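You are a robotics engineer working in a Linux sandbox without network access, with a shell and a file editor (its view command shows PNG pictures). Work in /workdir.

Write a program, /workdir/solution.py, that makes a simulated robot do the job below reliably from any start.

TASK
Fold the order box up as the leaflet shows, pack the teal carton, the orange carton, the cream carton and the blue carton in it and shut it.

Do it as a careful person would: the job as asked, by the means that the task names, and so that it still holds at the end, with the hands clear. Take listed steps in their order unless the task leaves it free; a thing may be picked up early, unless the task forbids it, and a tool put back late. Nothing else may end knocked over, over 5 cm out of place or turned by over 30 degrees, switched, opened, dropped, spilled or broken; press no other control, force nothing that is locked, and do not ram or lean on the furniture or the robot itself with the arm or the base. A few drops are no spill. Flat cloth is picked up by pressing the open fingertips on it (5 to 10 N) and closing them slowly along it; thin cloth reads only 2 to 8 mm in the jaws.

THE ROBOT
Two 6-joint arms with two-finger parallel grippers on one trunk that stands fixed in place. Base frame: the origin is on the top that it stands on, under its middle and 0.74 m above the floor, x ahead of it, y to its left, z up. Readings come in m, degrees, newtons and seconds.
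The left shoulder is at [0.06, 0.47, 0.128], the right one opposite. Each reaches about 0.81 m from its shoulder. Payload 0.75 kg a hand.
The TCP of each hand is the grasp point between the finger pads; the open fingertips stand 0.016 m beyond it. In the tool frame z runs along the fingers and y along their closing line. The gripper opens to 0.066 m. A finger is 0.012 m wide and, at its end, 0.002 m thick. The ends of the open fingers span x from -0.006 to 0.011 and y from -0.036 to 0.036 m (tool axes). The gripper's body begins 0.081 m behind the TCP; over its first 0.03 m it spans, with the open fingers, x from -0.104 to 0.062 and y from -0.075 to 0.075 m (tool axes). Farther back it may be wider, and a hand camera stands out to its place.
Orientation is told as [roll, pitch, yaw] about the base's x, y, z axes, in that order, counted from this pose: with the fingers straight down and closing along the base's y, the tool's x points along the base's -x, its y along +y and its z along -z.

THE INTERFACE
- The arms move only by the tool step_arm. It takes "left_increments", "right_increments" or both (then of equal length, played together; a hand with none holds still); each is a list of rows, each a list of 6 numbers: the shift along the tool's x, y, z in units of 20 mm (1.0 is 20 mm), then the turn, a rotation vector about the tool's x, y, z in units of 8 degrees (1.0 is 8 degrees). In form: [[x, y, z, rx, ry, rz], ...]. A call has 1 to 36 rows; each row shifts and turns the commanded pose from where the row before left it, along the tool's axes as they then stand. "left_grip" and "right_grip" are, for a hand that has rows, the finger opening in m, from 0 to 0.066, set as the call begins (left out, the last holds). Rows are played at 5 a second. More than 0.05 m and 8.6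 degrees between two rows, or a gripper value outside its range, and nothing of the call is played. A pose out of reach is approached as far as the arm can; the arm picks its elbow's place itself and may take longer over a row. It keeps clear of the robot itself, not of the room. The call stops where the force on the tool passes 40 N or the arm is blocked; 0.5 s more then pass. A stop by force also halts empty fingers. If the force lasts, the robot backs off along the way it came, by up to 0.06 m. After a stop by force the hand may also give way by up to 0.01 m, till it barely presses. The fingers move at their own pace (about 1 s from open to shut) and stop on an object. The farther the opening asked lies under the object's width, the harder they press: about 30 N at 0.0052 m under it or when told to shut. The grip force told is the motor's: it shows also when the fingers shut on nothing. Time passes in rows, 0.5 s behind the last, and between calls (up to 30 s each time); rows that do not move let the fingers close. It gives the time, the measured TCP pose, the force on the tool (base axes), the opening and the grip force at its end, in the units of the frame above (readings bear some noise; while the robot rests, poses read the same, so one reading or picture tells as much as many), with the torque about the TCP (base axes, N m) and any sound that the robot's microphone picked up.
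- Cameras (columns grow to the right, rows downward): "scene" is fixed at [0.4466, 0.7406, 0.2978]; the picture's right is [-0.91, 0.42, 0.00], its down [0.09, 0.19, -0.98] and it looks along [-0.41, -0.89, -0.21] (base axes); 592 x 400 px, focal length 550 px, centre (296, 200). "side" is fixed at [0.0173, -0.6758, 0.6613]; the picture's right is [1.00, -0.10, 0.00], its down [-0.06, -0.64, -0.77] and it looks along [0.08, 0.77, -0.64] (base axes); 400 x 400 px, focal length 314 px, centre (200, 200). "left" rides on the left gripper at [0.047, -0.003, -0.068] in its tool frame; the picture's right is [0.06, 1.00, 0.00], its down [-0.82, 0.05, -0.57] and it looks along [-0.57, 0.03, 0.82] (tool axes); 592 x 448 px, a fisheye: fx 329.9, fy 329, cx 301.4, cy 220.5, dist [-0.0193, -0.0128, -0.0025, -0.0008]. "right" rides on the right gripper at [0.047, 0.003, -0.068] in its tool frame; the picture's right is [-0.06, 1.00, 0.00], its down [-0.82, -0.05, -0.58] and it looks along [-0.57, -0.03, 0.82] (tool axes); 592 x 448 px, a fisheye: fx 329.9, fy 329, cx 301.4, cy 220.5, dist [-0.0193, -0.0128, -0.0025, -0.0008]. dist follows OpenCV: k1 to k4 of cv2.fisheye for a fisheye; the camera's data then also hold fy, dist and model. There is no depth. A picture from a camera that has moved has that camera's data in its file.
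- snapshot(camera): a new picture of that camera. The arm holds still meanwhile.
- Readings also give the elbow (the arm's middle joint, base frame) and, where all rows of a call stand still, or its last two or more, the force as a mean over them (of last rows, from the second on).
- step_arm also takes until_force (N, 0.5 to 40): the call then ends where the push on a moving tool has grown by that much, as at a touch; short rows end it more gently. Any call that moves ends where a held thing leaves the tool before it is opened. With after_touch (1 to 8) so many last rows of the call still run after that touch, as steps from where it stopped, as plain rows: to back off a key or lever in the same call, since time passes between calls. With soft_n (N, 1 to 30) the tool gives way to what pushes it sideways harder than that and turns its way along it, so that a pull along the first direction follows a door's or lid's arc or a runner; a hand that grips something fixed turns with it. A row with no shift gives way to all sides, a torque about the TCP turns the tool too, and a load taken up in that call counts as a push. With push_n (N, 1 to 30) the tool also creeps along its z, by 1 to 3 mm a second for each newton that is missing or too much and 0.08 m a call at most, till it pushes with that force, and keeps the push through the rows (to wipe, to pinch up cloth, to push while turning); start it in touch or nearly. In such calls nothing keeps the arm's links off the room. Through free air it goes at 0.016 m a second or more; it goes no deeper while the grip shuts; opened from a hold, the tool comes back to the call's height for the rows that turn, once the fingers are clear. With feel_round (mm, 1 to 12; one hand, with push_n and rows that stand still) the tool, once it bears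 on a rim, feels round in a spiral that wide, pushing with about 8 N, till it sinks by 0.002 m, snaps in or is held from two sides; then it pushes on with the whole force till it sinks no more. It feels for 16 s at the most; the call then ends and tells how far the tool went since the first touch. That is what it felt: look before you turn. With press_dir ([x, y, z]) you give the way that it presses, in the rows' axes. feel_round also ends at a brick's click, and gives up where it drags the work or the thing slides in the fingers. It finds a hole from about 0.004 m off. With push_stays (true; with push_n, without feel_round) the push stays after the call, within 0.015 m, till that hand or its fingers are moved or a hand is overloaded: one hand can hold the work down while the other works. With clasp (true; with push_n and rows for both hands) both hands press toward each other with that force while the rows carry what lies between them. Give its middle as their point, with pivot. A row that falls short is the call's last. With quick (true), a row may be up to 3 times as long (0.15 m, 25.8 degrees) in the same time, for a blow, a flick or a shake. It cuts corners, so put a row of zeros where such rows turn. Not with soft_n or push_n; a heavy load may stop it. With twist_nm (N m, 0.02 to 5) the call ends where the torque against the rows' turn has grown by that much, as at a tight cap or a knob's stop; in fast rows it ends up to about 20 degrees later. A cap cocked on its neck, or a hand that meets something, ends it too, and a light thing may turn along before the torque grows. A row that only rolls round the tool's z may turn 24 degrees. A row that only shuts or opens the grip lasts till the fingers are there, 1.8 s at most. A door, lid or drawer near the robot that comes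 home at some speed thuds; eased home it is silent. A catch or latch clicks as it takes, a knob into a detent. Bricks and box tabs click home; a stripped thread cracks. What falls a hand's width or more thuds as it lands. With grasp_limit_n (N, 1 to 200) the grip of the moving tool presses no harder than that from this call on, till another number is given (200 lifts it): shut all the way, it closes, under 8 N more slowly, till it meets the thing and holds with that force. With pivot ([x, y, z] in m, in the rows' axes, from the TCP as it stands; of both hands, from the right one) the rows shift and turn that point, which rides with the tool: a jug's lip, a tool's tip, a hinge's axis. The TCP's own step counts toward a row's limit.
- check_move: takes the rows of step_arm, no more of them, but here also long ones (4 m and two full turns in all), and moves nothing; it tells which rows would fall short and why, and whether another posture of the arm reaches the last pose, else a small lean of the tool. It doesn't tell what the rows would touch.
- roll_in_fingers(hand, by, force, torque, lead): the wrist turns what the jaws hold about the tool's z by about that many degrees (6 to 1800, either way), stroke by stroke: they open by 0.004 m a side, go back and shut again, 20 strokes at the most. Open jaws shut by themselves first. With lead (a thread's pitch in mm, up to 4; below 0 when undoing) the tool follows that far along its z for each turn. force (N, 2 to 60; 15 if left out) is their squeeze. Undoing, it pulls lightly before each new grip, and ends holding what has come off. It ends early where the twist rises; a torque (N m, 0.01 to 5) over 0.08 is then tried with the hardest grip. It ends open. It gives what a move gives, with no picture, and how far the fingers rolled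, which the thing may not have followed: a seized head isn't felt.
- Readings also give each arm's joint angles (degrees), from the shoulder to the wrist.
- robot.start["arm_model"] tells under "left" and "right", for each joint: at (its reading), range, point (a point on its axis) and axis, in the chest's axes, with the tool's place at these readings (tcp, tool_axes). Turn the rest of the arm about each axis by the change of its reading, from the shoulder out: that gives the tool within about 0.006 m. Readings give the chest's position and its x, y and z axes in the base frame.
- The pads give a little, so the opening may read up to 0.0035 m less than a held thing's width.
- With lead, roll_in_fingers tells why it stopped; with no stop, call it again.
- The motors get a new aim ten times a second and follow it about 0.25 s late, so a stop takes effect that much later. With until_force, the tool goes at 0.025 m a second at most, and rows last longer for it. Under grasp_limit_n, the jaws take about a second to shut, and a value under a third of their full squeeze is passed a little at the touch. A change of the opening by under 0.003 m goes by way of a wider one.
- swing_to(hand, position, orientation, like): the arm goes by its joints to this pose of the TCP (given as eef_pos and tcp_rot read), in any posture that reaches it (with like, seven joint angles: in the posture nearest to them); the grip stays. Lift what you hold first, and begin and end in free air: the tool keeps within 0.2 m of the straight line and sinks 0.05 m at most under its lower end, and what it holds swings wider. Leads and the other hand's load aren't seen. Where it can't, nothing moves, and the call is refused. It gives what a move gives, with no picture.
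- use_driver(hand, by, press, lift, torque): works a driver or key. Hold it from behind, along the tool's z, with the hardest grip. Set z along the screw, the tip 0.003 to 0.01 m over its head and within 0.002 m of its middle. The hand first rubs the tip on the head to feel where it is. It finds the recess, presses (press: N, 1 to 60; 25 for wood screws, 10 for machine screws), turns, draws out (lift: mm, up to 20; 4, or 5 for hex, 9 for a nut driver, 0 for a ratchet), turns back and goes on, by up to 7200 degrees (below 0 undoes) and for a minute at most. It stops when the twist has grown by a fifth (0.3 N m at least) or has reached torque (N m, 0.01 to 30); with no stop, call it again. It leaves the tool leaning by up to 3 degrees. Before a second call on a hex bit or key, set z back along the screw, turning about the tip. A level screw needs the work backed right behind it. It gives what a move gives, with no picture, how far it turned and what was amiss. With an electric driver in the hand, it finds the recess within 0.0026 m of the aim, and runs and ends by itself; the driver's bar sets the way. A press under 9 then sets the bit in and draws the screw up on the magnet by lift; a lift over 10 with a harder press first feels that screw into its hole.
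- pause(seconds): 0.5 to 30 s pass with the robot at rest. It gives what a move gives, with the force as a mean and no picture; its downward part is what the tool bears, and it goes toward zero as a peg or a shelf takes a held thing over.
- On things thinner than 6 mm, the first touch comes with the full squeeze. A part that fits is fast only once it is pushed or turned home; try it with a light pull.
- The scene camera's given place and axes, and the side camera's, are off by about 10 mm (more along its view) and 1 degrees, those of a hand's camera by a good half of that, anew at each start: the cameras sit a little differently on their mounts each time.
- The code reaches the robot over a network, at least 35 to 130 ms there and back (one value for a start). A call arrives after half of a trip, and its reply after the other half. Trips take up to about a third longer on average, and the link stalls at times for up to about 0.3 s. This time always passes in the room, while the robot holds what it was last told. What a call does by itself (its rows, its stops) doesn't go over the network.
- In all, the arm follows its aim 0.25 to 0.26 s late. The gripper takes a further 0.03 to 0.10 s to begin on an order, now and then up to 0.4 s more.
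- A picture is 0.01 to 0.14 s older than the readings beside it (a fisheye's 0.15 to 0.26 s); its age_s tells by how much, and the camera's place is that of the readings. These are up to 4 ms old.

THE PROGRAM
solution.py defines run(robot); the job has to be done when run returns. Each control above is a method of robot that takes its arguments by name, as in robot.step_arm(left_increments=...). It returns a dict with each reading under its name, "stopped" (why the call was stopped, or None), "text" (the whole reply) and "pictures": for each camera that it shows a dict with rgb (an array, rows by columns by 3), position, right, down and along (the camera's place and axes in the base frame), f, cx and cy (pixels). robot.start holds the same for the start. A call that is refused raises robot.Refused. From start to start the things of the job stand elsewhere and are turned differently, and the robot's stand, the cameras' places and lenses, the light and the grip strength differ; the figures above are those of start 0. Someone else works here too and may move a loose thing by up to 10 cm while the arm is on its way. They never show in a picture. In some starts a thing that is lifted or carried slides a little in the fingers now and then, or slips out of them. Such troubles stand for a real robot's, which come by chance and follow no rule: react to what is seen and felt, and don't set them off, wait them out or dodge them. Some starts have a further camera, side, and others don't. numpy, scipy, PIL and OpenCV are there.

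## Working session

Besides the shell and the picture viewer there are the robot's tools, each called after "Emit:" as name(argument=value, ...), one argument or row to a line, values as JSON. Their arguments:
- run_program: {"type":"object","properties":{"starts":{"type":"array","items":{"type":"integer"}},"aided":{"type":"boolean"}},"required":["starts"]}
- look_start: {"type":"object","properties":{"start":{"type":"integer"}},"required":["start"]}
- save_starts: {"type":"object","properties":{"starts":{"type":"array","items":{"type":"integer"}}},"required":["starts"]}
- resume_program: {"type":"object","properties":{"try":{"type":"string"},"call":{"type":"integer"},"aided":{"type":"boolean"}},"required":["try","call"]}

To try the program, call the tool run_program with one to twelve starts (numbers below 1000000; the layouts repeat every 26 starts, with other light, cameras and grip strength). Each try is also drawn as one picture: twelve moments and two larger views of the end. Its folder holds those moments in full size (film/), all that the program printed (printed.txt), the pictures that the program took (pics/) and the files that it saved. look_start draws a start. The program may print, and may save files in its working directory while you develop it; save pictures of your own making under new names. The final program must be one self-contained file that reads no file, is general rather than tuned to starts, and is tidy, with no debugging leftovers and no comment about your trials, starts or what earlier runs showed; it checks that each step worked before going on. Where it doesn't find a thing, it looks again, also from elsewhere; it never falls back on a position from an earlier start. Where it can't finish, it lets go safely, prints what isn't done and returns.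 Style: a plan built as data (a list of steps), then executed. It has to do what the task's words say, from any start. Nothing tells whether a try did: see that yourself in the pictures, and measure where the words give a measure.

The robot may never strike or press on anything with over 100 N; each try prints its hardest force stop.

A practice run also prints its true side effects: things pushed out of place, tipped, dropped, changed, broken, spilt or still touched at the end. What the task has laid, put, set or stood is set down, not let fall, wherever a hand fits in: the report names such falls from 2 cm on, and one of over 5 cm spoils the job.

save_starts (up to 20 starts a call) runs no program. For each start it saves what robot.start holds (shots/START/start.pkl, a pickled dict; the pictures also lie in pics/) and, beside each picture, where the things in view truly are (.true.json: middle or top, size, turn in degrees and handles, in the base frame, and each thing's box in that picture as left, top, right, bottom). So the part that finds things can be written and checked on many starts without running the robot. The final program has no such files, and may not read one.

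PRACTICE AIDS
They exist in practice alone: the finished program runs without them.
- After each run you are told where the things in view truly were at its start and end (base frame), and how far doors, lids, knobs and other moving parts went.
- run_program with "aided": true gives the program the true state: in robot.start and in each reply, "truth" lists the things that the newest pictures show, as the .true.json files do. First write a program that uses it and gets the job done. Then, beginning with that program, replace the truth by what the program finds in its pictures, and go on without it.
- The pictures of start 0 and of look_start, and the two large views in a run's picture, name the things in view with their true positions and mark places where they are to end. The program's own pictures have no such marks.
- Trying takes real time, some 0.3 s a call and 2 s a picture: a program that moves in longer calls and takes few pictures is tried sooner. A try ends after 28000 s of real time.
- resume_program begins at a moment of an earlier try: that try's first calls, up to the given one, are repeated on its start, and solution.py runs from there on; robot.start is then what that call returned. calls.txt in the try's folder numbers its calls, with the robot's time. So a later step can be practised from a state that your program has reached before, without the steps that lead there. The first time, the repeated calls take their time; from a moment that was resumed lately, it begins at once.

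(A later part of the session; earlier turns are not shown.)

```bash
cd /workdir && cat dev/p5_room.py dev/p6_ways.py
```

```text
# ---------------------------------------------------------------- room to move

def shell(low, high, heights, top_low=None, top_high=None):
    """Points on a tapered block of the hand; mm, across the fingertip frame and up from the fingertips."""
    sizes = np.r_[np.subtract(high, low), heights[1] - heights[0]]
    parts = np.stack(np.meshgrid(*(np.linspace(0, 1, int(size / 19) + 2) for size in sizes)), axis=-1).reshape(-1, 3)
    parts = parts[(parts % 1 == 0).any(axis=1)]
    a, b = (foot + np.subtract(top or foot, foot) * parts[:, 2:] for foot, top in ((low, top_low), (high, top_high)))
    return np.c_[a + (b - a) * parts[:, :2], -heights[0] - sizes[2] * parts[:, 2]] / 1000


FINGER = np.vstack([shell((-8, 0.5), (7, 4.5), (7, 65), (-32, 6), (23, 27)), shell((-32, 6), (23, 27), (77, 90), (-22, 8), (15, 27))])
BODY = np.vstack([shell((-30, -75), (16, 75), (90, 117)), shell((-45, -16), (28, 16), (132, 150)),
                  shell((-127, -27), (-45, 27), (110, 157)), shell((15, -11), (60, 11), (80, 110)),
                  [(0.04 * np.cos(a), 0.04 * np.sin(a), -h) for a in np.arange(0, 6.2, 0.63) for h in np.arange(0.165, 0.25, 0.02)]])
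FINGERS = 2 * len(FINGER)
MAST = [((0, 0, 0), (0, 0, 0.08), 0.046), ((0, 0, 0.09), (-0.2, 0, 0.59), 0.022)]
FEET = [(Pose([0.06, 0.4425 * side, 0]), np.array([-0.117, -0.101, -1]), np.array([0.117, 0.101, 0.1])) for side in (1, -1)]
ROOMY, TIGHT = 0.02, 0.004


def hand_points(width):
    """Points on the fingers, then on the hand's body, in the fingertip frame."""
    finger = FINGER + [0, width / 2, 0]
    return np.vstack([finger, finger * [1, -1, 1], BODY])


def arm_points(arm, q, tip, width):
    _, axes, joints = arm.chain(q)
    ring = 0.033 * np.array([turn(axes[3], angle) @ axes[2] for angle in np.arange(0, 6, 0.7)])
    return np.vstack([tip @ hand_points(width), (np.linspace(joints[2], joints[4], 16)[:, None] + ring).reshape(-1, 3)])


def gaps_to_rod(points, a, b, radius):
    along, off = np.subtract(b, a), points - a
    return np.linalg.norm(off - np.clip(off @ along / (along @ along), 0, 1)[..., None] * along, axis=-1) - radius


def gaps_to_block(points, pose, low, high):
    inside = (points - pose.p) @ pose.R
    off = np.maximum(np.maximum(low - inside, inside - high), 0)
    return np.sqrt(np.einsum("...i,...i", off, off))


def gap_between(points, others):
    return min(cKDTree(others).query(points, distance_upper_bound=2 * ROOMY)[0].min(), 2 * ROOMY)


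def panel_blocks(box, angles):
    return {name: (box @ pose, np.r_[PANELS[name][3].min(axis=0), 0], np.r_[PANELS[name][3].max(axis=0), CARD])
            for name, pose in panel_poses(angles).items()}


def box_points(angles):
    """Points round all panels, in the box frame."""
    return np.vstack([pose @ np.linspace([*a, CARD / 2], [*b, CARD / 2], int(np.linalg.norm(b - a) / 0.025) + 1, endpoint=False)
                      for name, pose in panel_poses(angles).items() for a, b in zip(PANELS[name][3], np.roll(PANELS[name][3], -1, 0))])


class Room:
    """The distance from any place to what stands round the box, and the stretch of x in which the table is."""
    CELL, LOW, HIGH = 0.004, np.array([-0.34, -0.62, 0.0]), np.array([0.7, 0.62, 0.32])

    def __init__(self, blocks, table):
        self.blocks, self.table = blocks, table
        grid = np.stack(np.meshgrid(*(np.arange(a, b, self.CELL, dtype=np.float32) for a, b in zip(self.LOW, self.HIGH)), indexing="ij"), -1)
        self.field = np.empty(grid.shape[:3], np.float32)
        for field, points in zip(self.field, grid):
            mast = [np.where(points[..., 2] > 0.014, gaps_to_rod(points, *rod), 1) for rod in MAST]  # flat card slides under it
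            field[:] = np.min(mast + [gaps_to_block(points, *foot) for foot in FEET]
                              + [2 * gaps_to_block(points, *block) for block in blocks], axis=0)

    def gaps(self, points, frame=Pose([0, 0, 0])):
        """Distances at points that are given in a frame."""
        cells = points.reshape(-1, 3) @ np.float32(frame.R.T / self.CELL) + np.float32((frame.p - self.LOW) / self.CELL + 0.5)
        return self.field.take(np.ravel_multi_index(cells.astype(int).T, self.field.shape, mode="clip")).reshape(points.shape[:-1])

    def for_box(self, box, points, borne):
        """Room round the box's points; 0 unless the table bears certain others."""
        x = (box @ borne)[:, 0]
        return self.gaps(points, box).min() if self.table[0] < x.min() and x.max() < self.table[1] else 0.0


class Reach:
    """One way for a hand to do a job: the fingertip poses that mark it (box frame), the opening and a style."""

    def __init__(self, poses, width, cost=0.0, **style):
        self.poses, self.width, self.cost = poses, width, cost
        self.__dict__.update(style)


class Ways:
    """The reaches that keep clear of the box, which passes through states meanwhile. The fingers may touch some panels."""

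    def __init__(self, angles, reaches, states, touched):
        P, R = (np.array([[getattr(pose, part) for pose in reach.poses] for reach in reaches]) for part in "pR")
        points = np.array([hand_points(reach.width) for reach in reaches])[:, None] @ R.swapaxes(2, 3) + P[:, :, None]
        room = np.minimum(ROOMY, points[:, :, FINGERS:, 2].min(axis=(1, 2)))
        for i, state in enumerate(states):
            for name, block in panel_blocks(Pose([0, 0, 0]), {**angles, **state}).items():
                gaps = gaps_to_block(points[:, min(i, P.shape[1] - 1)], *block)
                room = np.minimum(room, 2 * gaps[:, FINGERS:].min(axis=1))
                if name not in touched:
                    room = np.minimum(room, 4 * gaps[:, :FINGERS].min(axis=1))
        keep = room > TIGHT
        self.reaches, self.room, self.P, self.R = [r for r, k in zip(reaches, keep) if k], room[keep], P[keep], R[keep]
        self.points, self.cost = points[keep].astype(np.float32), np.array([reach.cost for reach in self.reaches])

    def rate(self, arm, box, room, wanted=True):
        """The least room of each reach, in m; a degree to a joint's limit counts as a millimetre."""
        least = np.where(wanted, self.room, 0)
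        use = least > TIGHT
        least[use] = np.minimum(least[use], arm.postures(box @ self.P[use], box.R @ self.R[use])[1] / 1000)
        use = least > TIGHT
        least[use] = np.minimum(least[use], room.gaps(self.points[use], box).min(axis=(1, 2), initial=1))
        return least

    def take(self, number, arm, box):
        """A reach as an arm would do it; None if the robot's own guard round its feet would stop it."""
        reach = copy.copy(self.reaches[number])
        reach.arm, tips = arm, [box @ pose for pose in reach.poses]
        reach.q = arm.joints_along(*tips)
        reach.points = np.vstack([arm_points(arm, q, tip, reach.width) for q, tip in zip(reach.q, tips)])
        as_read = np.vstack([arm.chain(q - arm.errors[:6])[0] @ (TIP + hand_points(reach.width)) for q in reach.q])
        return reach if min(gaps_to_block(as_read, *foot).min() for foot in FEET) > 0.002 else None


class Task:
    """The ways of a working hand, and perhaps of a holding one, for the box with certain angles."""

    def __init__(self, angles, work, hold=None, borne=(), hands=HANDS):
        self.work, self.hold, self.hands, self.apart = Ways(angles, *work), hold and Ways(angles, *hold), hands, {}
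        self.swept = np.unique(np.vstack([box_points({**angles, **state}) for state in work[1]]).round(4), axis=0).astype(np.float32)
        self.borne = np.array([(u, v, 0) for u, v in [*borne, *itertools.product((-0.08, 0.08), (-0.055, 0.055))]])

    def room_between(self, number):
        """Room between one working reach and each holding one."""
        if number not in self.apart:
            gaps = cKDTree(self.work.points[number].reshape(-1, 3)).query(self.hold.points[:, :2], distance_upper_bound=0.022)[0]
            self.apart[number] = 1.5 * (gaps.min(axis=(1, 2)) - 0.008)
        return self.apart[number]

    def pairs(self, arms, box, room, fussy, count):
        """Some of the best choices: (merit, room, working arm, its reach's number, holding arm, its reach's number)."""
        found = []
        for arm, other in (arms, arms[::-1]):
            works = self.work.rate(arm, box, room, arm.name in self.hands)
            numbers = [i for i in np.argsort(fussy * self.work.cost - works) if works[i] > TIGHT][:count]
            if numbers and self.hold:
                holds = self.hold.rate(other, box, room, np.any([self.room_between(i) > TIGHT for i in numbers], axis=0))
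            for i in numbers:
                rooms = np.minimum(np.minimum(holds, self.room_between(i)), works[i]) if self.hold else works[i:i + 1]
                merits = np.where(rooms > TIGHT, rooms - fussy * (self.work.cost[i] + (self.hold.cost if self.hold else 0)), -1)
                found += [(merits[j], rooms[j], arm, i, other, j) for j in np.argsort(-merits)[:count] if rooms[j] > TIGHT]
        return sorted(found, key=lambda choice: -choice[0])

    def room_at(self, arms, box, room):
        """How much room the task has with the box at a place."""
        round_box = room.for_box(box, self.swept, self.borne)
        found = round_box > TIGHT and self.pairs(arms, box, room, 0.25, 4)
        return min(found[0][1], round_box) if found else 0.0

    def choose(self, arms, box, room):
        """The working and the holding reach."""
        for _, least, arm, i, other, j in self.pairs(arms, box, room, 1.0, 12):
            work, hold = self.work.take(i, arm, box), self.hold and self.hold.take(j, other, box)
            if work and (not self.hold or hold and gap_between(work.points, hold.points) > 0.01):
                work.room = least
                return work, hold
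        raise Trouble("there is no room for the hands")


# The box has to be moved about for the hands to get at it. Its stations lie on a grid of x, y and yaw; costs are in seconds.
STATIONS = np.arange(-0.06, 0.39, 0.02), np.arange(-0.28, 0.29, 0.02), np.arange(-180.0, 180, 10)
NEIGHBOURS = [(step, 0.5 * np.linalg.norm(step)) for step in itertools.product((-1, 0, 1), repeat=3) if any(step)]
MOVE_COST = 14.0


def station(cell):
    return on_table(*(axis[i] for axis, i in zip(STATIONS, cell)))


def cell_of(box):
    (xs, ys, yaws), (x, y, _) = STATIONS, box.p
    return np.abs(xs[1:-1] - x).argmin() + 1, np.abs(ys[1:-1] - y).argmin() + 1, np.abs(wrap(yaws - box.yaw)).argmin()


def over_stations(measure):
    shape = [len(axis) for axis in STATIONS]
    values = np.zeros(shape)
    values[1:-1, 1:-1] = np.reshape([measure(station((i + 1, j + 1, k))) for i, j, k in np.ndindex(*np.add(shape, [-2, -2, 0]))],
                                    np.add(shape, [-2, -2, 0]))
    return values


def cramp_cost(room):
    return np.where(room > TIGHT, 70 * (1 - np.minimum(room / ROOMY, 1)) ** 2, np.inf)


class Chart:
    """Where to have the box for a task, so that it and all later ones cost the least."""

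    def __init__(self, task, angles, arms, room, later):
        self.task, self.later = task, later
        self.points, self.borne = box_points(angles).astype(np.float32), task.borne[-4:]
        self.there = cramp_cost(over_stations(lambda box: task.room_at(arms, box, room))) + later
        self.toll = np.interp(over_stations(lambda box: room.for_box(box, self.points, self.borne)), [0, 0.005, 0.012, 0.024], [400, 30, 1, 0])
        self.toll[[0, -1]] = self.toll[:, [0, -1]] = np.inf
        self.effort = 1 if angles["left side"] > 50 else 3  # the flat blank is harder to move
        self.moving, before = self.there, None
        while not np.array_equal(self.moving, before):
            before = self.moving
            via = np.min([np.roll(before, step, (0, 1, 2)) + self.effort * price for step, price in NEIGHBOURS], axis=0)
            self.moving = np.minimum(self.there, via + self.toll)
        self.total = np.minimum(self.there, self.moving + self.effort * MOVE_COST)

    def route(self, box):
        """The stations that lead from the box's place to the best one."""
        cells = [cell_of(box)]
        while self.moving[cells[-1]] < self.there[cells[-1]]:
            options = [(tuple(np.add(cells[-1], step) % self.there.shape), price) for step, price in NEIGHBOURS]
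            cells.append(min(options, key=lambda option: self.moving[option[0]] + self.effort * option[1])[0])
        return [station(cell) for cell in cells[1:] or cells]


# ---------------------------------------------------------------- ways to place the hands (box frame)

HOVER = 0.065
LID_MIDDLE = 0.19
FRONT_LENGTH, FLAP_LENGTH, PRISE_WIDTH = 0.101, 0.0398, 0.06
EVERYTHING = set(PANELS)


def crease_frame(name):
    """Origin on the table under the middle of a crease of the flat blank; x points across it toward the parent panel."""
    _, point, axis, _ = PANELS[name]
    inward = np.cross(axis, UP)
    return Pose(point * [1, 1, 0] + [0, LID_MIDDLE * ("wing" in name), 0], np.c_[inward, np.cross(UP, inward), UP])


def rear_finger(x, z, lean, spin, width, push=(0, 0), skew=0.0):
    """Hand pose in a crease frame that has the tip of the rear finger at x, z; for a width below 0, of the front finger."""
    R = hand_rot(skew, lean, spin)
    return Pose(np.array([x, 0, z]) + R[:, 1] * np.sign(spin) * width / 2, R, (push[0], 0, push[1]))


def on_arc(angle, radius, behind):
    """x and z of a point behind a panel that stands at an angle."""
    c, s = np.cos(np.radians(angle)), np.sin(np.radians(angle))
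    return -radius * c - behind * s, CARD / 2 + radius * s - behind * c


def arc_force(angle, along, across):
    c, s = np.cos(np.radians(angle)), np.sin(np.radians(angle))
    return along * c + across * s, -along * s + across * c


def astride(name, place, heading, spin, angles):
    """Hand pose with a panel between the fingertips, which lie at a place of the flat sheet and point along a heading on it."""
    z, y = rot_z(heading)[:, 0], UP * np.sign(spin)
    return panel_poses(angles)[name] @ Pose([*place, CARD / 2], np.c_[np.cross(y, z), y, z])


def with_hover(poses, height=HOVER):
    return [poses[0].shifted(UP * height)] + poses


def parking_place(arm):
    return Pose([0.27, arm.shoulder[1] * 0.85, 0.2], hand_rot(0))


def presses(places, states, touched, motions=(), leans=(15, 30, 42)):
    """Shut fingers that press on a flat part at one of these places; with motions, they take it along."""
    turns = [(heading, lean, spin) for heading in range(0, 360, 30) for lean in (0, *leans) for spin in (0, 90, -90, 180)
             if lean or not spin]
    reaches = []
    for number, (u, v) in enumerate(places):
        for heading, lean, spin in turns:
            pose = Pose([u, v, CARD], hand_rot(heading, lean, spin))
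            poses = with_hover([pose]) + [motion @ pose for motion in motions]
            reaches.append(Reach(poses, 0.0, 0.002 * number + (lean / 42) ** 2 * 0.006))
    return reaches, states[:1] + states, touched


def clamps(angles, states, touched, motions=()):
    """Fingers that grip a wall from above: the rolled front wall, or else a side. With motions, they take it along."""
    if angles["top"] + angles["inner"] > 160:
        grips = [("front", (u, -0.095), 90, 0.0035) for u in (0, 0.04, -0.04, 0.07, -0.07)]
    else:
        grips = [(name, (su * 0.123, v), 90 + 90 * su, 0) for v in (0, 0.035, -0.035)
                 for name, su in (("left side", -1), ("right side", 1)) if angles[name] > 50]
    reaches = []
    for number, (name, place, heading, inward) in enumerate(grips):
        for tilt, spin in itertools.product((0, 15, -15, 30, -30, 42, -42), (1, -1)):
            pose = astride(name, place, heading + tilt, spin, angles).shifted([0, inward, 0])
            poses = with_hover([pose], 0.045) + [motion @ pose for motion in motions]
            reaches.append(Reach(poses, 0.03, 0.0005 * number + (tilt / 42) ** 2 * 0.004))
    return reaches, states[:1] + states, touched


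def moving_task(angles, motions):
    """One hand takes the box along by a wall; as long as it has none, both press on it."""
    if angles["left side"] > 50:
        return Task(angles, clamps(angles, [{}], EVERYTHING, motions))
    return Task(angles, *(presses(places, [{}], EVERYTHING, motions, (15, 30))
                          for places in ([(0, -0.03), (0.05, -0.03), (-0.05, -0.03)], [(0, 0.22), (0.05, 0.2), (-0.05, 0.2)])))


def prising(frame, spin, x, z, push=(0, 0)):
    """Hand pose with the rear fingertip at x, z; the front one stays just clear of the card till the hand has tilted over."""
    return frame @ rear_finger(x, z, 8.5 - min(20, 52 * z / PRISE_WIDTH), spin, PRISE_WIDTH, push)


def edge_height(name, angles):
    """How high a panel's free edge stands over the table."""
    _, point, axis, outline = PANELS[name]
    farthest = outline[(outline @ np.cross(UP, axis)[:2]).argmax()]
    return (panel_poses(angles)[name] @ [*farthest, 0])[2]


def panel_task(angles, name, top, **_):
    """A finger prises a flat panel up by its edge, gets under it and carries it over."""
    reaches, frame, parent = [], crease_frame(name), PANELS[name][0]
    length = WALL if parent == "floor" else FLAP_LENGTH
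    for spin, lean, skew in itertools.product((90, -90), (40, 32), (0, 12, -12, 25, -25, 35, -35)):
        carry = [frame @ rear_finger(*on_arc(angle, radius, 0), lean, spin, 0.055, skew=skew)
                 for angle, radius in ((0, length + 0.012), (top / 2, length - 0.01), (top, length - 0.01))]
        reaches.append(Reach(with_hover([prising(frame, spin, -length, 0), prising(frame, spin, 0.006 - length, 0.022)] + carry), 0.055, abs(skew) / 5000 + (40 - lean) / 4000,
                             frame=frame, length=length, spin=spin, lean=lean, skew=skew))
    children = [child for child in PANELS if PANELS[child][0] == name]
    states = [{name: angle} for angle in (0, 0, 30, 10, top / 2)] + [{name: top, **dict.fromkeys(children, -45)}]
    places = [(frame @ [x, y, 0])[:2] for x, y in ((0.08, 0), (0.11, 0), (0.06, 0), (0.09, 0.025), (0.09, -0.025))]
    touched = {name, parent, *children}
    return Task(angles, (reaches, states, touched), presses(places, states[::5], {parent, "back"}), [frame.p[:2], *places[3:]])


def ear_task(angles, name, top):
    """Fingers astride an ear turn it about its crease."""
    side, (su, sv) = PANELS[name][0], np.sign(PANELS[name][3][0])
    states = [{}, {name: 0}] + [{name: angle, side: 88} for angle in np.linspace(0, top, 5)[1:]]
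    reaches = []
    for spin, tilt in itertools.product((1, -1), (0, 15, -15, 28)):
        grip = dict(name=name, place=(su * 0.129, sv * 0.104), heading=90 + 90 * su + su * sv * tilt, spin=spin)
        poses = with_hover([astride(**grip, angles={**angles, **state}) for state in states[1:]], 0.04)
        reaches.append(Reach(poses, 0.02, abs(tilt) / 4000, grip=grip))
    places = [(-0.05 * su, 0), (0, -0.04 * sv), (0, 0.17)]
    return Task(angles, (reaches, states, {name, side}), presses(places, states[::5], {"floor", "lid"}), places)


def roll_state(front, bend):
    """The inner wall's crease takes most of a bend till that wall meets the ears."""
    top = np.interp(bend, [0, 50, 145, 180], [0, 14, 25, 90])
    return {"front": front, "top": top, "inner": bend - top}


def inner_wall_fork(spin, front, bend):
    return astride("inner", (0, -0.136), 90, spin, roll_state(front, bend))


def bend_task(angles):
    """Fingers prise the front wall up, take its inner wall between them and bend that over."""
    reaches, frame = [], crease_frame("front")
    for spin, bend in itertools.product((90, -90), (105, 95, 85)):
        poses = [prising(frame, spin, -FRONT_LENGTH, 0), prising(frame, spin, 0.006 - FRONT_LENGTH, 0.034),
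                 frame @ rear_finger(-FRONT_LENGTH - 0.012, 0, 40, spin, 0.055)]
        poses += [inner_wall_fork(spin, *state) for state in ((20, 30), (64, 20), (36, bend - 6))]
        reaches.append(Reach(with_hover(poses), 0.04, (105 - bend) / 3000,
                             frame=frame, length=FRONT_LENGTH, spin=spin, lean=40, skew=0, bend=bend))
    states = [roll_state(*state) for state in ((0, 0), (0, 0), (20, 0), (8, 0), (20, 30), (64, 20), (36, 95))]
    places = [(0, 0.03), (0.03, 0.03), (-0.03, 0.03), (0.05, 0.02), (-0.05, 0.02)]
    return Task(angles, (reaches, states, {"front", "top", "inner"}), presses(places, states[::6], {"floor"}), [frame.p[:2]])


# Pressing near the wall's top folds its narrow top panel first, so that the tabs come in low and drop into their slots.
# Angles of the three creases; the finger's distance from the last one, the hand's lean, its opening and its push.
ROLL = [(24, 12, 30, 0.02, 20, 0.05, 0), (60, 18, 38, 0.018, 20, 0.045, 0), (88, 22, 42, 0.014, 15, 0.036, 2),
        (90, 50, 42, 0.014, 10, 0.032, 8), (90, 90, 42, 0.016, 6, 0.028, 12), (90, 88, 60, 0.022, 3, 0.023, 10),
        (90, 80, 85, 0.028, 0, 0.017, 6), (90, 90, 90, 0.032, 0, 0.01, 4)]


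def rolling(spin, front, top, inner, distance, lean, width, newtons):
    """Hand pose with the front finger on the back of the inner wall."""
    frame = crease_frame("front")
    point = panel_poses({"front": front, "top": top, "inner": inner})["inner"] @ (PANELS["inner"][1] - [0, distance, CARD / 2])
    x, _, z = frame.inv() @ point
    return frame @ rear_finger(x, z, lean, spin, -width, (0, -newtons))


def roll_task(angles):
    """Fingers push the front wall up, roll the inner wall over the ears and squeeze it home."""
    reaches = [Reach(with_hover([rolling(spin, *ROLL[i]).shifted([0, -0.03 * (i == 0), 0]) for i in (0, 2, 4, 7)], 0.04), 0.05, spin=spin)
               for spin in (90, -90)]
    states = [dict(zip(("front", "top", "inner"), ROLL[i])) for i in (0, 0, 2, 4, 7)]
    return Task(angles, (reaches, states, {"front", "top", "inner", "floor"}),
                presses([(0, 0.04), (0.035, 0.04), (-0.035, 0.04), (0, 0.1)], states[::2], {"floor", "back"}))


def lid_task(angles):
    """Fingers take the folded flap and raise the lid by it."""
    reaches = []
    for spin, tilt, top in itertools.product((1, -1), (0, 15, -15, 30, -30), (50, 42, 35)):
        grip = dict(name="flap", place=(0, 0.272), heading=tilt - 90, spin=spin)
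        poses = with_hover([astride(**grip, angles={**angles, "back": angle}) for angle in (0, top / 2, top)], 0.045)
        reaches.append(Reach(poses, 0.03, abs(tilt) / 6000 + (50 - top) / 3000, grip=grip, top=top))
    states = [{"back": angle} for angle in (0, 0, 22, 45)]
    return Task(angles, (reaches, states, {"flap", "lid"}), presses([(0, 0), (0.04, 0), (-0.04, 0)], states[::3], {"floor"}))


def packing_task(angles, place, **_):
    """Fingers that close along the box's depth set a carton down in it."""
    reaches = [Reach(with_hover([Pose([*place, 0.012], hand_rot(180, lean, spin))], 0.075), 0.046, lean / 4000, lean=lean, spin=spin)
               for lean in (0, 12, 24) for spin in (0, 180)]
    return Task(angles, (reaches, [{}, {}], EVERYTHING))


def lid_push(back, lid, lean, spin, skew):
    """Hand pose with the shut fingertips on the outside of the lid."""
    return Pose(panel_poses({"back": back, "lid": lid})["lid"] @ [0, 0.232, -0.002], hand_rot(skew - 90, lean, spin))


CLOSING = [(25, 0, 1.0), (55, 0, 1.0), (90, 0, 0.8), (90, 25, 0.6), (90, 45, 0.45), (90, 70, 0.2), (90, 90, 0.1)]  # back, lid, lean


def shut_task(angles):
    """Shut fingers get under the raised lid and push it over."""
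    reaches = []
    for lean, spin, skew in itertools.product((60, 50), (0, 90, -90), (0, 20, -20, 40, -40)):
        poses = [lid_push(back, lid, lean * part, spin, skew) for back, lid, part in CLOSING]
        poses = with_hover([poses[0].shifted([0, 0.045, -0.012])] + poses, 0.04)
        reaches.append(Reach(poses, 0.0, abs(skew) / 8000 + (60 - lean) / 5000, lean=lean, spin=spin, skew=skew))
    states = [{"back": back, "lid": lid} for back, lid, _ in CLOSING[:1] * 2 + CLOSING]
    return Task(angles, (reaches, states, {"lid", "flap"}), clamps(angles, states[2:7:4], EVERYTHING - {"lid", "flap"}))
```

```bash
cd /workdir && cat dev/p7_job.py dev/p8_plan.py
```

```text
# ---------------------------------------------------------------- the job

class Hands:
    """Travel, holding and the other moves that all steps share."""

    def __init__(self, robot):
        self.rig = Rig(robot)
        self.arms = list(self.rig.arms.values())
        self.box, self.angles, self.room, self.holder = None, dict.fromkeys(PANELS, 0.0), None, None

    def move(self, paths, **options):
        """Leads the arms through poses of the box frame."""
        self.rig.move({arm: [self.box @ pose for pose in path] for arm, path in paths.items()}, **options)

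    def pause(self, seconds):
        self.rig.take(self.rig.robot.pause(seconds=seconds))

    def other(self, arm):
        return self.arms[arm is self.arms[0]]

    def choose(self, task):
        return task.choose(self.arms, self.box, self.room)

    @staticmethod
    def points_of(arm):
        return arm_points(arm, arm.q, arm.tip, arm.width)

    def room_on_way(self, arm, start, end):
        """Least room that an arm has while it swings from some joint angles to others."""
        way = np.linspace(start, end, 3 + int(np.abs(end - start).max() / 0.2 + np.abs(end - start)[:3].max() / 0.06))[1:-1]
        points = np.vstack([arm_points(arm, q, arm.chain(q)[0] @ Pose(TIP), arm.width) for q in way])
        return min(gap_between(points, self.points_of(self.other(arm))) - 0.004, points[:, 2].min(), self.room.gaps(points).min(),
                   *(gaps_to_block(points, *block).min() for block in panel_blocks(self.box, self.angles).values()))

    def find_way(self, arm, tip, q):
        """Stops of a free way to a pose of the base frame: direct, or by places above its ends and nearer to the arm's side."""
        def via(end, seed, height, pull):
            away = (parking_place(arm).p - end.p) * [1, 1, 0]
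            pose = end.shifted(UP * height + pull * away / max(np.linalg.norm(away), 0.1))
            return pose, arm.joints_for(pose, seed, arm.way)

        ends = [(arm.tip, arm.q), (tip, q)]
        for height, pull in ((0.05, 0.02), (0.09, 0.07), (0.1, 0.15)):
            for chosen in ([], ends[1:], ends[:1], ends):
                try:
                    stops = [via(*end, height, pull) for end in chosen] + ends[1:]
                except Trouble:
                    continue
                joints = [arm.q] + [stop[1] for stop in stops]
                if all(self.room_on_way(arm, a, b) > 0.008 for a, b in zip(joints, joints[1:])):
                    return stops
        return None

    def travel(self, arm, tip, q, needs=None):
        """Swings an arm to a pose of the base frame. The other arm makes way for this, and for the points needed afterward."""
        other = self.other(arm)
        stops = self.find_way(arm, tip, q)
        crowded = needs is not None and gap_between(needs, self.points_of(other)) < 0.014
        if (crowded or not stops) and needs is not None and other is not self.holder:
            self.park(other)
            stops = self.find_way(arm, tip, q)
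        if not stops:
            raise Trouble(f"the {arm.name} arm finds no free way")
        for stop in stops:
            self.rig.swing(arm, *stop)

    def park(self, arm):
        tip = parking_place(arm)
        if arm.goal.gap(tip)[0] > 0.01:
            self.travel(arm, tip, arm.joints_along(tip)[0])

    def go_over(self, reach):
        self.travel(reach.arm, self.box @ reach.poses[0], reach.q[0], reach.points)

    def lift(self, arm, by=HOVER, **options):
        here = arm.goal.pressing(0)
        self.rig.move({arm: [here, here.shifted(UP * by)]}, pace=0.03, **options)

    def land(self, arm, path, **options):
        """Comes down gently on the last pose of a path; returns how much higher than that it has come to rest."""
        end = path[-1]
        self.move({arm: path[:-1] + [end.shifted(UP * z) for z in (0.016, 0.008, 0.004, 0.001)] + [end.shifted(UP * -0.002).pressing(1)]},
                  pace=0.015, **options)
        return arm.tip.p[2] - (self.box @ end).p[2]

    def hold_down(self, reach, newtons):
        """Presses the shut fingers on the box; returns their pose."""
        self.go_over(reach)
        pose = reach.poses[1]
        pose = pose.shifted(UP * self.land(reach.arm, [pose], grip={reach.arm: 0.0})).pressing(newtons)
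        self.move({reach.arm: [pose]})
        self.holder = reach.arm
        return pose

    def clamp(self, reach, newtons):
        """Grips the front wall and presses it down."""
        arm, pose = reach.arm, reach.poses[1]
        self.go_over(reach)
        self.move({arm: [reach.poses[0]] * 2 + [pose.shifted(UP * 0.002)]}, grip={arm: 0.03}, pace=0.012)
        self.move({arm: [pose.shifted(UP * 0.002)] * 3 + [pose.shifted(UP * 0.002).pressing(newtons)]}, grip={arm: 0.0})
        self.holder = arm

    def let_go(self):
        """Takes the holding hand off the box."""
        arm, self.holder = self.holder, None
        if arm.width > 0.0008:
            self.rig.move({arm: [arm.goal.pressing(0)] * 2}, grip={arm: 0.03})
        self.lift(arm)


class Job(Hands):

    def bring(self, chart):
        """Moves the box till the hands can get at it for a task."""
        for _ in range(8):
            cell, room = cell_of(self.box), chart.task.room_at(self.arms, self.box, self.room)
            if cramp_cost(room) + chart.later[cell] <= chart.moving[cell] + chart.effort * MOVE_COST:
                return
            self.shift(chart.route(self.box))

    def shift(self, route):
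        """Takes the box along stations, as far as one hold on it reaches."""
        print('   shift',np.round(self.box.p[:2]*1e3),round(self.box.yaw),'->',np.round(route[-1].p[:2]*1e3),round(route[-1].yaw),len(route))
        way = [self.box] + route
        for _ in range(2):
            way[1:-1] = [a.toward(c, 0.5).toward(b, 0.34) for a, b, c in zip(way, way[1:], way[2:])]
        motions = [self.box.inv() @ place for place in way[1:]]
        while True:
            try:
                work, hold = self.choose(moving_task(self.angles, motions[::-2][::-1]))
                break
            except Trouble:
                if len(motions) == 1:
                    raise
                motions = motions[:len(motions) * 2 // 3]
        if hold:
            self.slide((work, hold), motions)
        else:
            self.clamp(work, 0)
            self.move({work.arm: [motion @ work.poses[1].shifted(UP * 0.002) for motion in motions]}, pace=0.018, swing=7)
        self.box = self.box @ motions[-1]
        self.let_go()
        self.look(work.arm)

    def slide(self, reaches, motions):
        """Both hands press on the flat blank and take it along; the one that has farther to go presses harder."""
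        ways = [motions[-1] @ reach.poses[1].p - reach.poses[1].p for reach in reaches]
        lengths = np.linalg.norm(ways, axis=1)
        paths = {}
        for reach, way, length in zip(reaches, ways, lengths):
            pose = self.hold_down(reach, 5 + 7 * length / lengths.max())
            pull = 9 * way / max(length, 0.01) * length / lengths.max()
            paths[reach.arm] = [Pose((motion @ pose).p, (motion @ pose).R, pose.push + pull) for motion in motions]
        self.move(paths, pace=0.012, swing=4)
        self.lift(reaches[0].arm)

    def rear_tip(self, work):
        """Where the rear fingertip is, in the crease frame."""
        return (self.box @ work.frame).inv() @ (work.arm.tip @ [0, -np.sign(work.spin) * work.arm.width / 2, 0])

    def prise(self, work, lifting=6.0, squeeze=11.5):
        """Presses a finger pad against a flat panel's edge and lifts it by friction, till the crease gives.

        The jaws, closing with a limited force, keep the pad pressed on however the arms give way."""
        arm, length, rise = work.arm, work.length, min(0.58 * work.length, 0.036)

        def at(x, z, push=(0, 0)):
            return prising(work.frame, work.spin, x - length, z, push).shifted(UP * table)

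        table = 0.0
        self.land(arm, [at(-0.005, 0.001)], grip={arm: PRISE_WIDTH})
        table, push = self.rear_tip(work)[2], 1.2 * squeeze
        self.move({arm: [at(-0.005 * (1 - k), 0, (push * k, -3 - 0.3 * push * k)) for k in (0.33, 0.67, 1)]})
        o = f'prise z0={table*1e3:.1f} g{arm.squeeze}'
        for _ in range(3):
            if arm.squeeze > 0.45 * squeeze:
                break
            push += min(7, 2.6 * (0.55 * squeeze - arm.squeeze))
            self.move({arm: [at(0, 0, (push, -3 - 0.25 * push))]}); o += f' g{arm.squeeze}'
        o += f' N{push:.0f} at{(self.rear_tip(work)+[length,0,0])*1e3} z{((self.box @ work.frame).inv() @ arm.tip).R[:,2]}'
        arc = [at(length - np.sqrt(length ** 2 - z ** 2), z, (push, lifting * min(1, z / 0.008) - push * z / length))
               for z in np.linspace(0, rise, 9)[1:]]
        self.move({arm: [self.box.inv() @ arm.goal] * 4 + arc}, pace=0.008, wait=2, grip={arm: 0.0}, grasp_limit_n=squeeze)
        o += f' -> g{arm.squeeze} w{arm.width*1e3:.0f} at{self.rear_tip(work)*1e3} {self.rig.robot.ang()}'
        self.move({arm: [at(0, rise), at(-0.003, 0.06), work.poses[0]]}, pace=0.015, grip={arm: min(arm.width + 0.005, OPEN)}, grasp_limit_n=200)
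        print(o)

    def prise_up(self, name, work, hold, **style):
        self.hold_down(hold, 23)
        self.go_over(work)
        for attempt in range(5):
            self.look(work.arm)
            if edge_height(name, self.angles) > 0.0045:
                return
            if attempt < 4:
                self.prise(work, **style)
        raise Trouble(f"the {name} does not come up")

    @staticmethod
    def scooping(work, x, z, push=(0, 0)):
        return work.frame @ rear_finger(x, z, work.lean, work.spin, 0.055, push, work.skew)

    def scoop(self, work, onward):
        """Gets the rear finger under a prised panel and goes on through places of the crease frame."""
        length = work.length
        table = self.land(work.arm, [self.scooping(work, -length - 0.012, 0.035), self.scooping(work, -length - 0.005, 0.0015)],
                          grip={work.arm: 0.055}, swing=7.7)
        report(self.rig, f'land {table*1e3:.1f}', self.box, [work.arm])
        under = [(x - length, z + max(table, -0.0015)) for x, z in ((-0.004, 0.003), (-0.001, 0.004), (0.002, 0.005), (0.005, 0.006))]
        self.move({work.arm: [self.scooping(work, *place) for place in under + onward]}, pace=0.012)
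        report(self.rig, 'top', self.box)

    def fold_panel(self, work, hold, name, top, seconds, **style):
        """Folds a flat panel far past upright and holds it there, so that it springs back to about upright."""
        arm, length = work.arm, work.length
        self.prise_up(name, work, hold, **style)

        def place(angle, newtons=4.5):
            radius = length - np.interp(angle, [20, 55, 120, 145], [0.006, 0.011, 0.011, 0.008])
            return *on_arc(angle, radius, np.interp(angle, [10, 50], [0.005, 0.002])), arc_force(angle, 0, newtons)

        self.scoop(work, [place(angle) for angle in np.linspace(0.85 / length, top - 12, 16)])
        for angle, newtons in ((top - 6, 5), (top, 6), (top, 10), (top, 15), (top, 20)):
            x, _, z = self.rear_tip(work)
            print('   over', newtons, np.degrees(np.arctan2(z - CARD / 2, -x)) + 6, np.hypot(x, z), arm.force, self.rig.robot.ang())
            if np.degrees(np.arctan2(z - CARD / 2, -x)) + 6 > top - 3:
                break
            if np.linalg.norm(arm.force) > 27:
                self.pause(2)
            self.move({arm: [self.scooping(work, *place(angle, newtons))]}, wait=2)
        self.pause(seconds)
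        report(self.rig, 'held', self.box)
        back = [place(angle, 0) for angle in np.linspace(top, 60, 7)]
        self.move({arm: [self.scooping(work, *place) for place in back + [(-length, 0.045), (-length, 0.08)]]})
        self.angles[name] = 85
        self.let_go()
        self.look(arm)

    def fold_ear(self, work, hold, name, top):
        arm, side = work.arm, PANELS[name][0]
        self.hold_down(hold, 14)
        self.go_over(work)
        self.look(arm)

        def at(angle, upright=88.0):
            return astride(**work.grip, angles={name: angle, side: upright})

        start = max(self.angles[name], 0)
        first = Pose(at(self.angles[name], self.angles[side]).p, at(start, self.angles[side]).R)
        self.move({arm: [first.shifted(UP * 0.03), first.shifted(UP * 0.03), first]}, grip={arm: 0.04}, pace=0.01)
        self.move({arm: [first] * 2 + [at(angle) for angle in np.linspace(start, top, 23)]}, grip={arm: 0.001}, pace=0.008, swing=7.7)
        report(self.rig, 'ear', self.box)
        self.pause(2)
        self.move({arm: [at(angle) for angle in np.linspace(top, 86, 12)[1:]]}, swing=7.7)
        self.move({arm: [at(86), at(86), at(86).shifted(UP * 0.045)]}, grip={arm: 0.025}, pace=0.015)
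        self.angles[name] = 85
        self.let_go()
        self.look(arm)

    def bend_front(self, work, hold):
        """Raises the front wall halfway and bends its inner wall over."""
        arm = work.arm
        self.prise_up("inner", work, hold, lifting=4.0)
        behind = [work.frame.inv() @ (panel_poses(roll_state(front, bend))["inner"] @ [0, v, -0.002])
                  for front, bend, v in ((3, 15, -0.165), (8, 22, -0.162), (14, 28, -0.156), (20, 30, -0.147), (20, 30, -0.136))]
        self.scoop(work, [(x, z, (0, 2)) for x, _, z in behind])
        first = inner_wall_fork(work.spin, 20, 30)
        self.move({arm: [first]}, grip={arm: 0.001}, pace=0.007, wait=2)
        report(self.rig, 'fork', self.box)
        self.move({arm: [inner_wall_fork(work.spin, *state) for state in ((45, 25), (64, 20), (64, 20), (64, 20), (52, 55), (36, work.bend - 6))]}, swing=7.7, pace=0.008)
        report(self.rig, 'bent', self.box)
        self.pause(4)
        last = inner_wall_fork(work.spin, 32, 48)
        self.move({arm: [inner_wall_fork(work.spin, 34, 74), last]}, swing=7.7)
        self.move({arm: [last, last, last.shifted(-0.06 * last.R[:, 2])]}, grip={arm: 0.04}, pace=0.015)
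        self.angles.update(roll_state(28, 50))
        self.let_go()
        self.look(arm)

    def roll_front(self, work, hold):
        """Pushes the front wall up and squeezes the inner wall into its slots."""
        arm = work.arm
        self.hold_down(hold, 18)
        self.go_over(work)
        self.look(arm)
        found = [self.angles[name] for name in ("front", "top", "inner")]
        first = rolling(work.spin, *found, *ROLL[0][3:])
        self.move({arm: [first.shifted([0, -0.024, 0.04]), first.shifted([0, -0.024, 0]), first]}, grip={arm: ROLL[0][5]}, pace=0.012)
        for stage in [(found[0] / 2 + 30, *found[1:], *ROLL[0][3:])] + ROLL[1:]:
            self.move({arm: [rolling(work.spin, *stage)]}, grip={arm: stage[5]}, pace=0.007)
            report(self.rig, f'roll {stage}', self.box, [arm])
        home = rolling(work.spin, *ROLL[-1])
        self.move({arm: [home] * 3}, grip={arm: 0.0})
        report(self.rig, 'home', self.box)
        self.move({arm: [home, home, home.shifted(UP * 0.07)]}, grip={arm: 0.035}, pace=0.015)
        self.angles.update({**roll_state(90, 180), "left side": 90, "right side": 90})
        self.let_go()
        self.look(arm)
        if self.angles["front"] < 80:
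            raise Trouble("the inner wall has not caught")

    def raise_lid(self, work, hold):
        """Lifts the lid by its flap, so that the back wall's crease gives."""
        arm = work.arm
        self.hold_down(hold, 18)
        self.go_over(work)
        self.look(arm)

        def at(angle):
            return astride(**work.grip, angles={"back": angle, "flap": self.angles["flap"]})

        first = at(self.angles["back"])
        self.move({arm: [first.shifted(UP * 0.04)] * 2 + [first]}, grip={arm: 0.03}, pace=0.01)
        self.move({arm: [first] * 3 + [at(angle) for angle in np.linspace(self.angles["back"], work.top, 12)]}, grip={arm: 0.001})
        report(self.rig, 'lid', self.box)
        self.pause(3)
        last = at(work.top / 2)
        self.move({arm: [at(work.top * 0.75), last]}, pace=0.015)
        self.move({arm: [last, last, last.shifted(-0.05 * last.R[:, 2])]}, grip={arm: 0.03}, pace=0.015)
        self.angles["back"] = work.top / 2
        self.let_go()
        self.look(arm)

    def shut(self, work, hold):
        arm = work.arm
        self.clamp(hold, 8)
        self.go_over(work)
        self.look(arm)
        path = np.array(CLOSING)

        def at(stage):
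            back, lid, part = (np.interp(stage, range(len(path)), column) for column in path.T)
            return lid_push(back, lid, work.lean * part, work.spin, work.skew)

        self.move({arm: [work.poses[1]]}, grip={arm: 0.0}, pace=0.015)
        for stages in (np.linspace(0, 2, 9), np.linspace(2, 3, 4), np.linspace(3, 4, 4)):
            self.move({arm: [at(stage) for stage in stages]}, pace=0.012)
            report(self.rig, 'push', self.box)
        self.angles.update(back=90, lid=45)
        out = hold.poses[1].shifted(-0.05 * hold.poses[1].R[:, 2])
        self.move({hold.arm: [hold.poses[1]] * 2 + [out, out.shifted([0, -0.05, 0.01])]}, grip={hold.arm: 0.025})
        self.holder = None
        for stage in np.linspace(4, 6, 9)[1:]:
            self.move({arm: [at(stage)]}, pace=0.006)
            report(self.rig, 'push', self.box, [arm])
        self.move({arm: [at(6).pressing(8)]}); report(self.rig, 'press', self.box, [arm])
        self.pause(5)
        self.lift(arm)
        self.angles.update(lid=90)
        self.look(arm)


# ---------------------------------------------------------------- the plan

Step = collections.namedtuple("Step", "words task action settings result")


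def make_plan():
    """The steps: what they are called, how the hands can do them, what they do, and the angles that they leave."""
    plan = [Step(f"fold the {side} side up", panel_task, "fold_panel", dict(name=f"{side} side", top=152, seconds=8),
                 {f"{side} side": 90, f"{side} front ear": -32, f"{side} back ear": -32}) for side in ("left", "right")]
    plan += [Step(f"turn the {side} {end} ear in", ear_task, "fold_ear", dict(name=f"{side} {end} ear", top=160),
                  {f"{side} {end} ear": 86})
             for side, end in (("right", "front"), ("right", "back"), ("left", "back"), ("left", "front"))]
    plan += [Step("bend the front wall up", bend_task, "bend_front", {}, roll_state(24, 42)),
             Step("roll the inner wall into its slots", roll_task, "roll_front", {}, {**roll_state(90, 180), "left side": 90, "right side": 90})]
    plan += [Step(f"fold the {name} up", panel_task, "fold_panel", dict(name=name, top=160, seconds=6, **style), {name: 88})
             for name, style in (("left wing", {}), ("right wing", {}), ("flap", dict(squeeze=14, lifting=8)))]
    plan += [Step("raise the lid", lid_task, "raise_lid", {}, {"back": 22})]
    plan += [Step("shut the lid", shut_task, "shut", {}, {"back": 90, "lid": 90})]
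    return plan


def make_charts(plan, angles, arms, room):
    """A chart for each step, worked out from the last one back."""
    befores, charts, later = [], [], np.zeros([len(axis) for axis in STATIONS])
    for step in plan:
        befores.append(angles)
        angles = {**angles, **step.result}
    for step, before in zip(plan[::-1], befores[::-1]):
        charts.insert(0, Chart(step.task(before, **step.settings), before, arms, room, later))
        later = charts[0].total
    return charts
```

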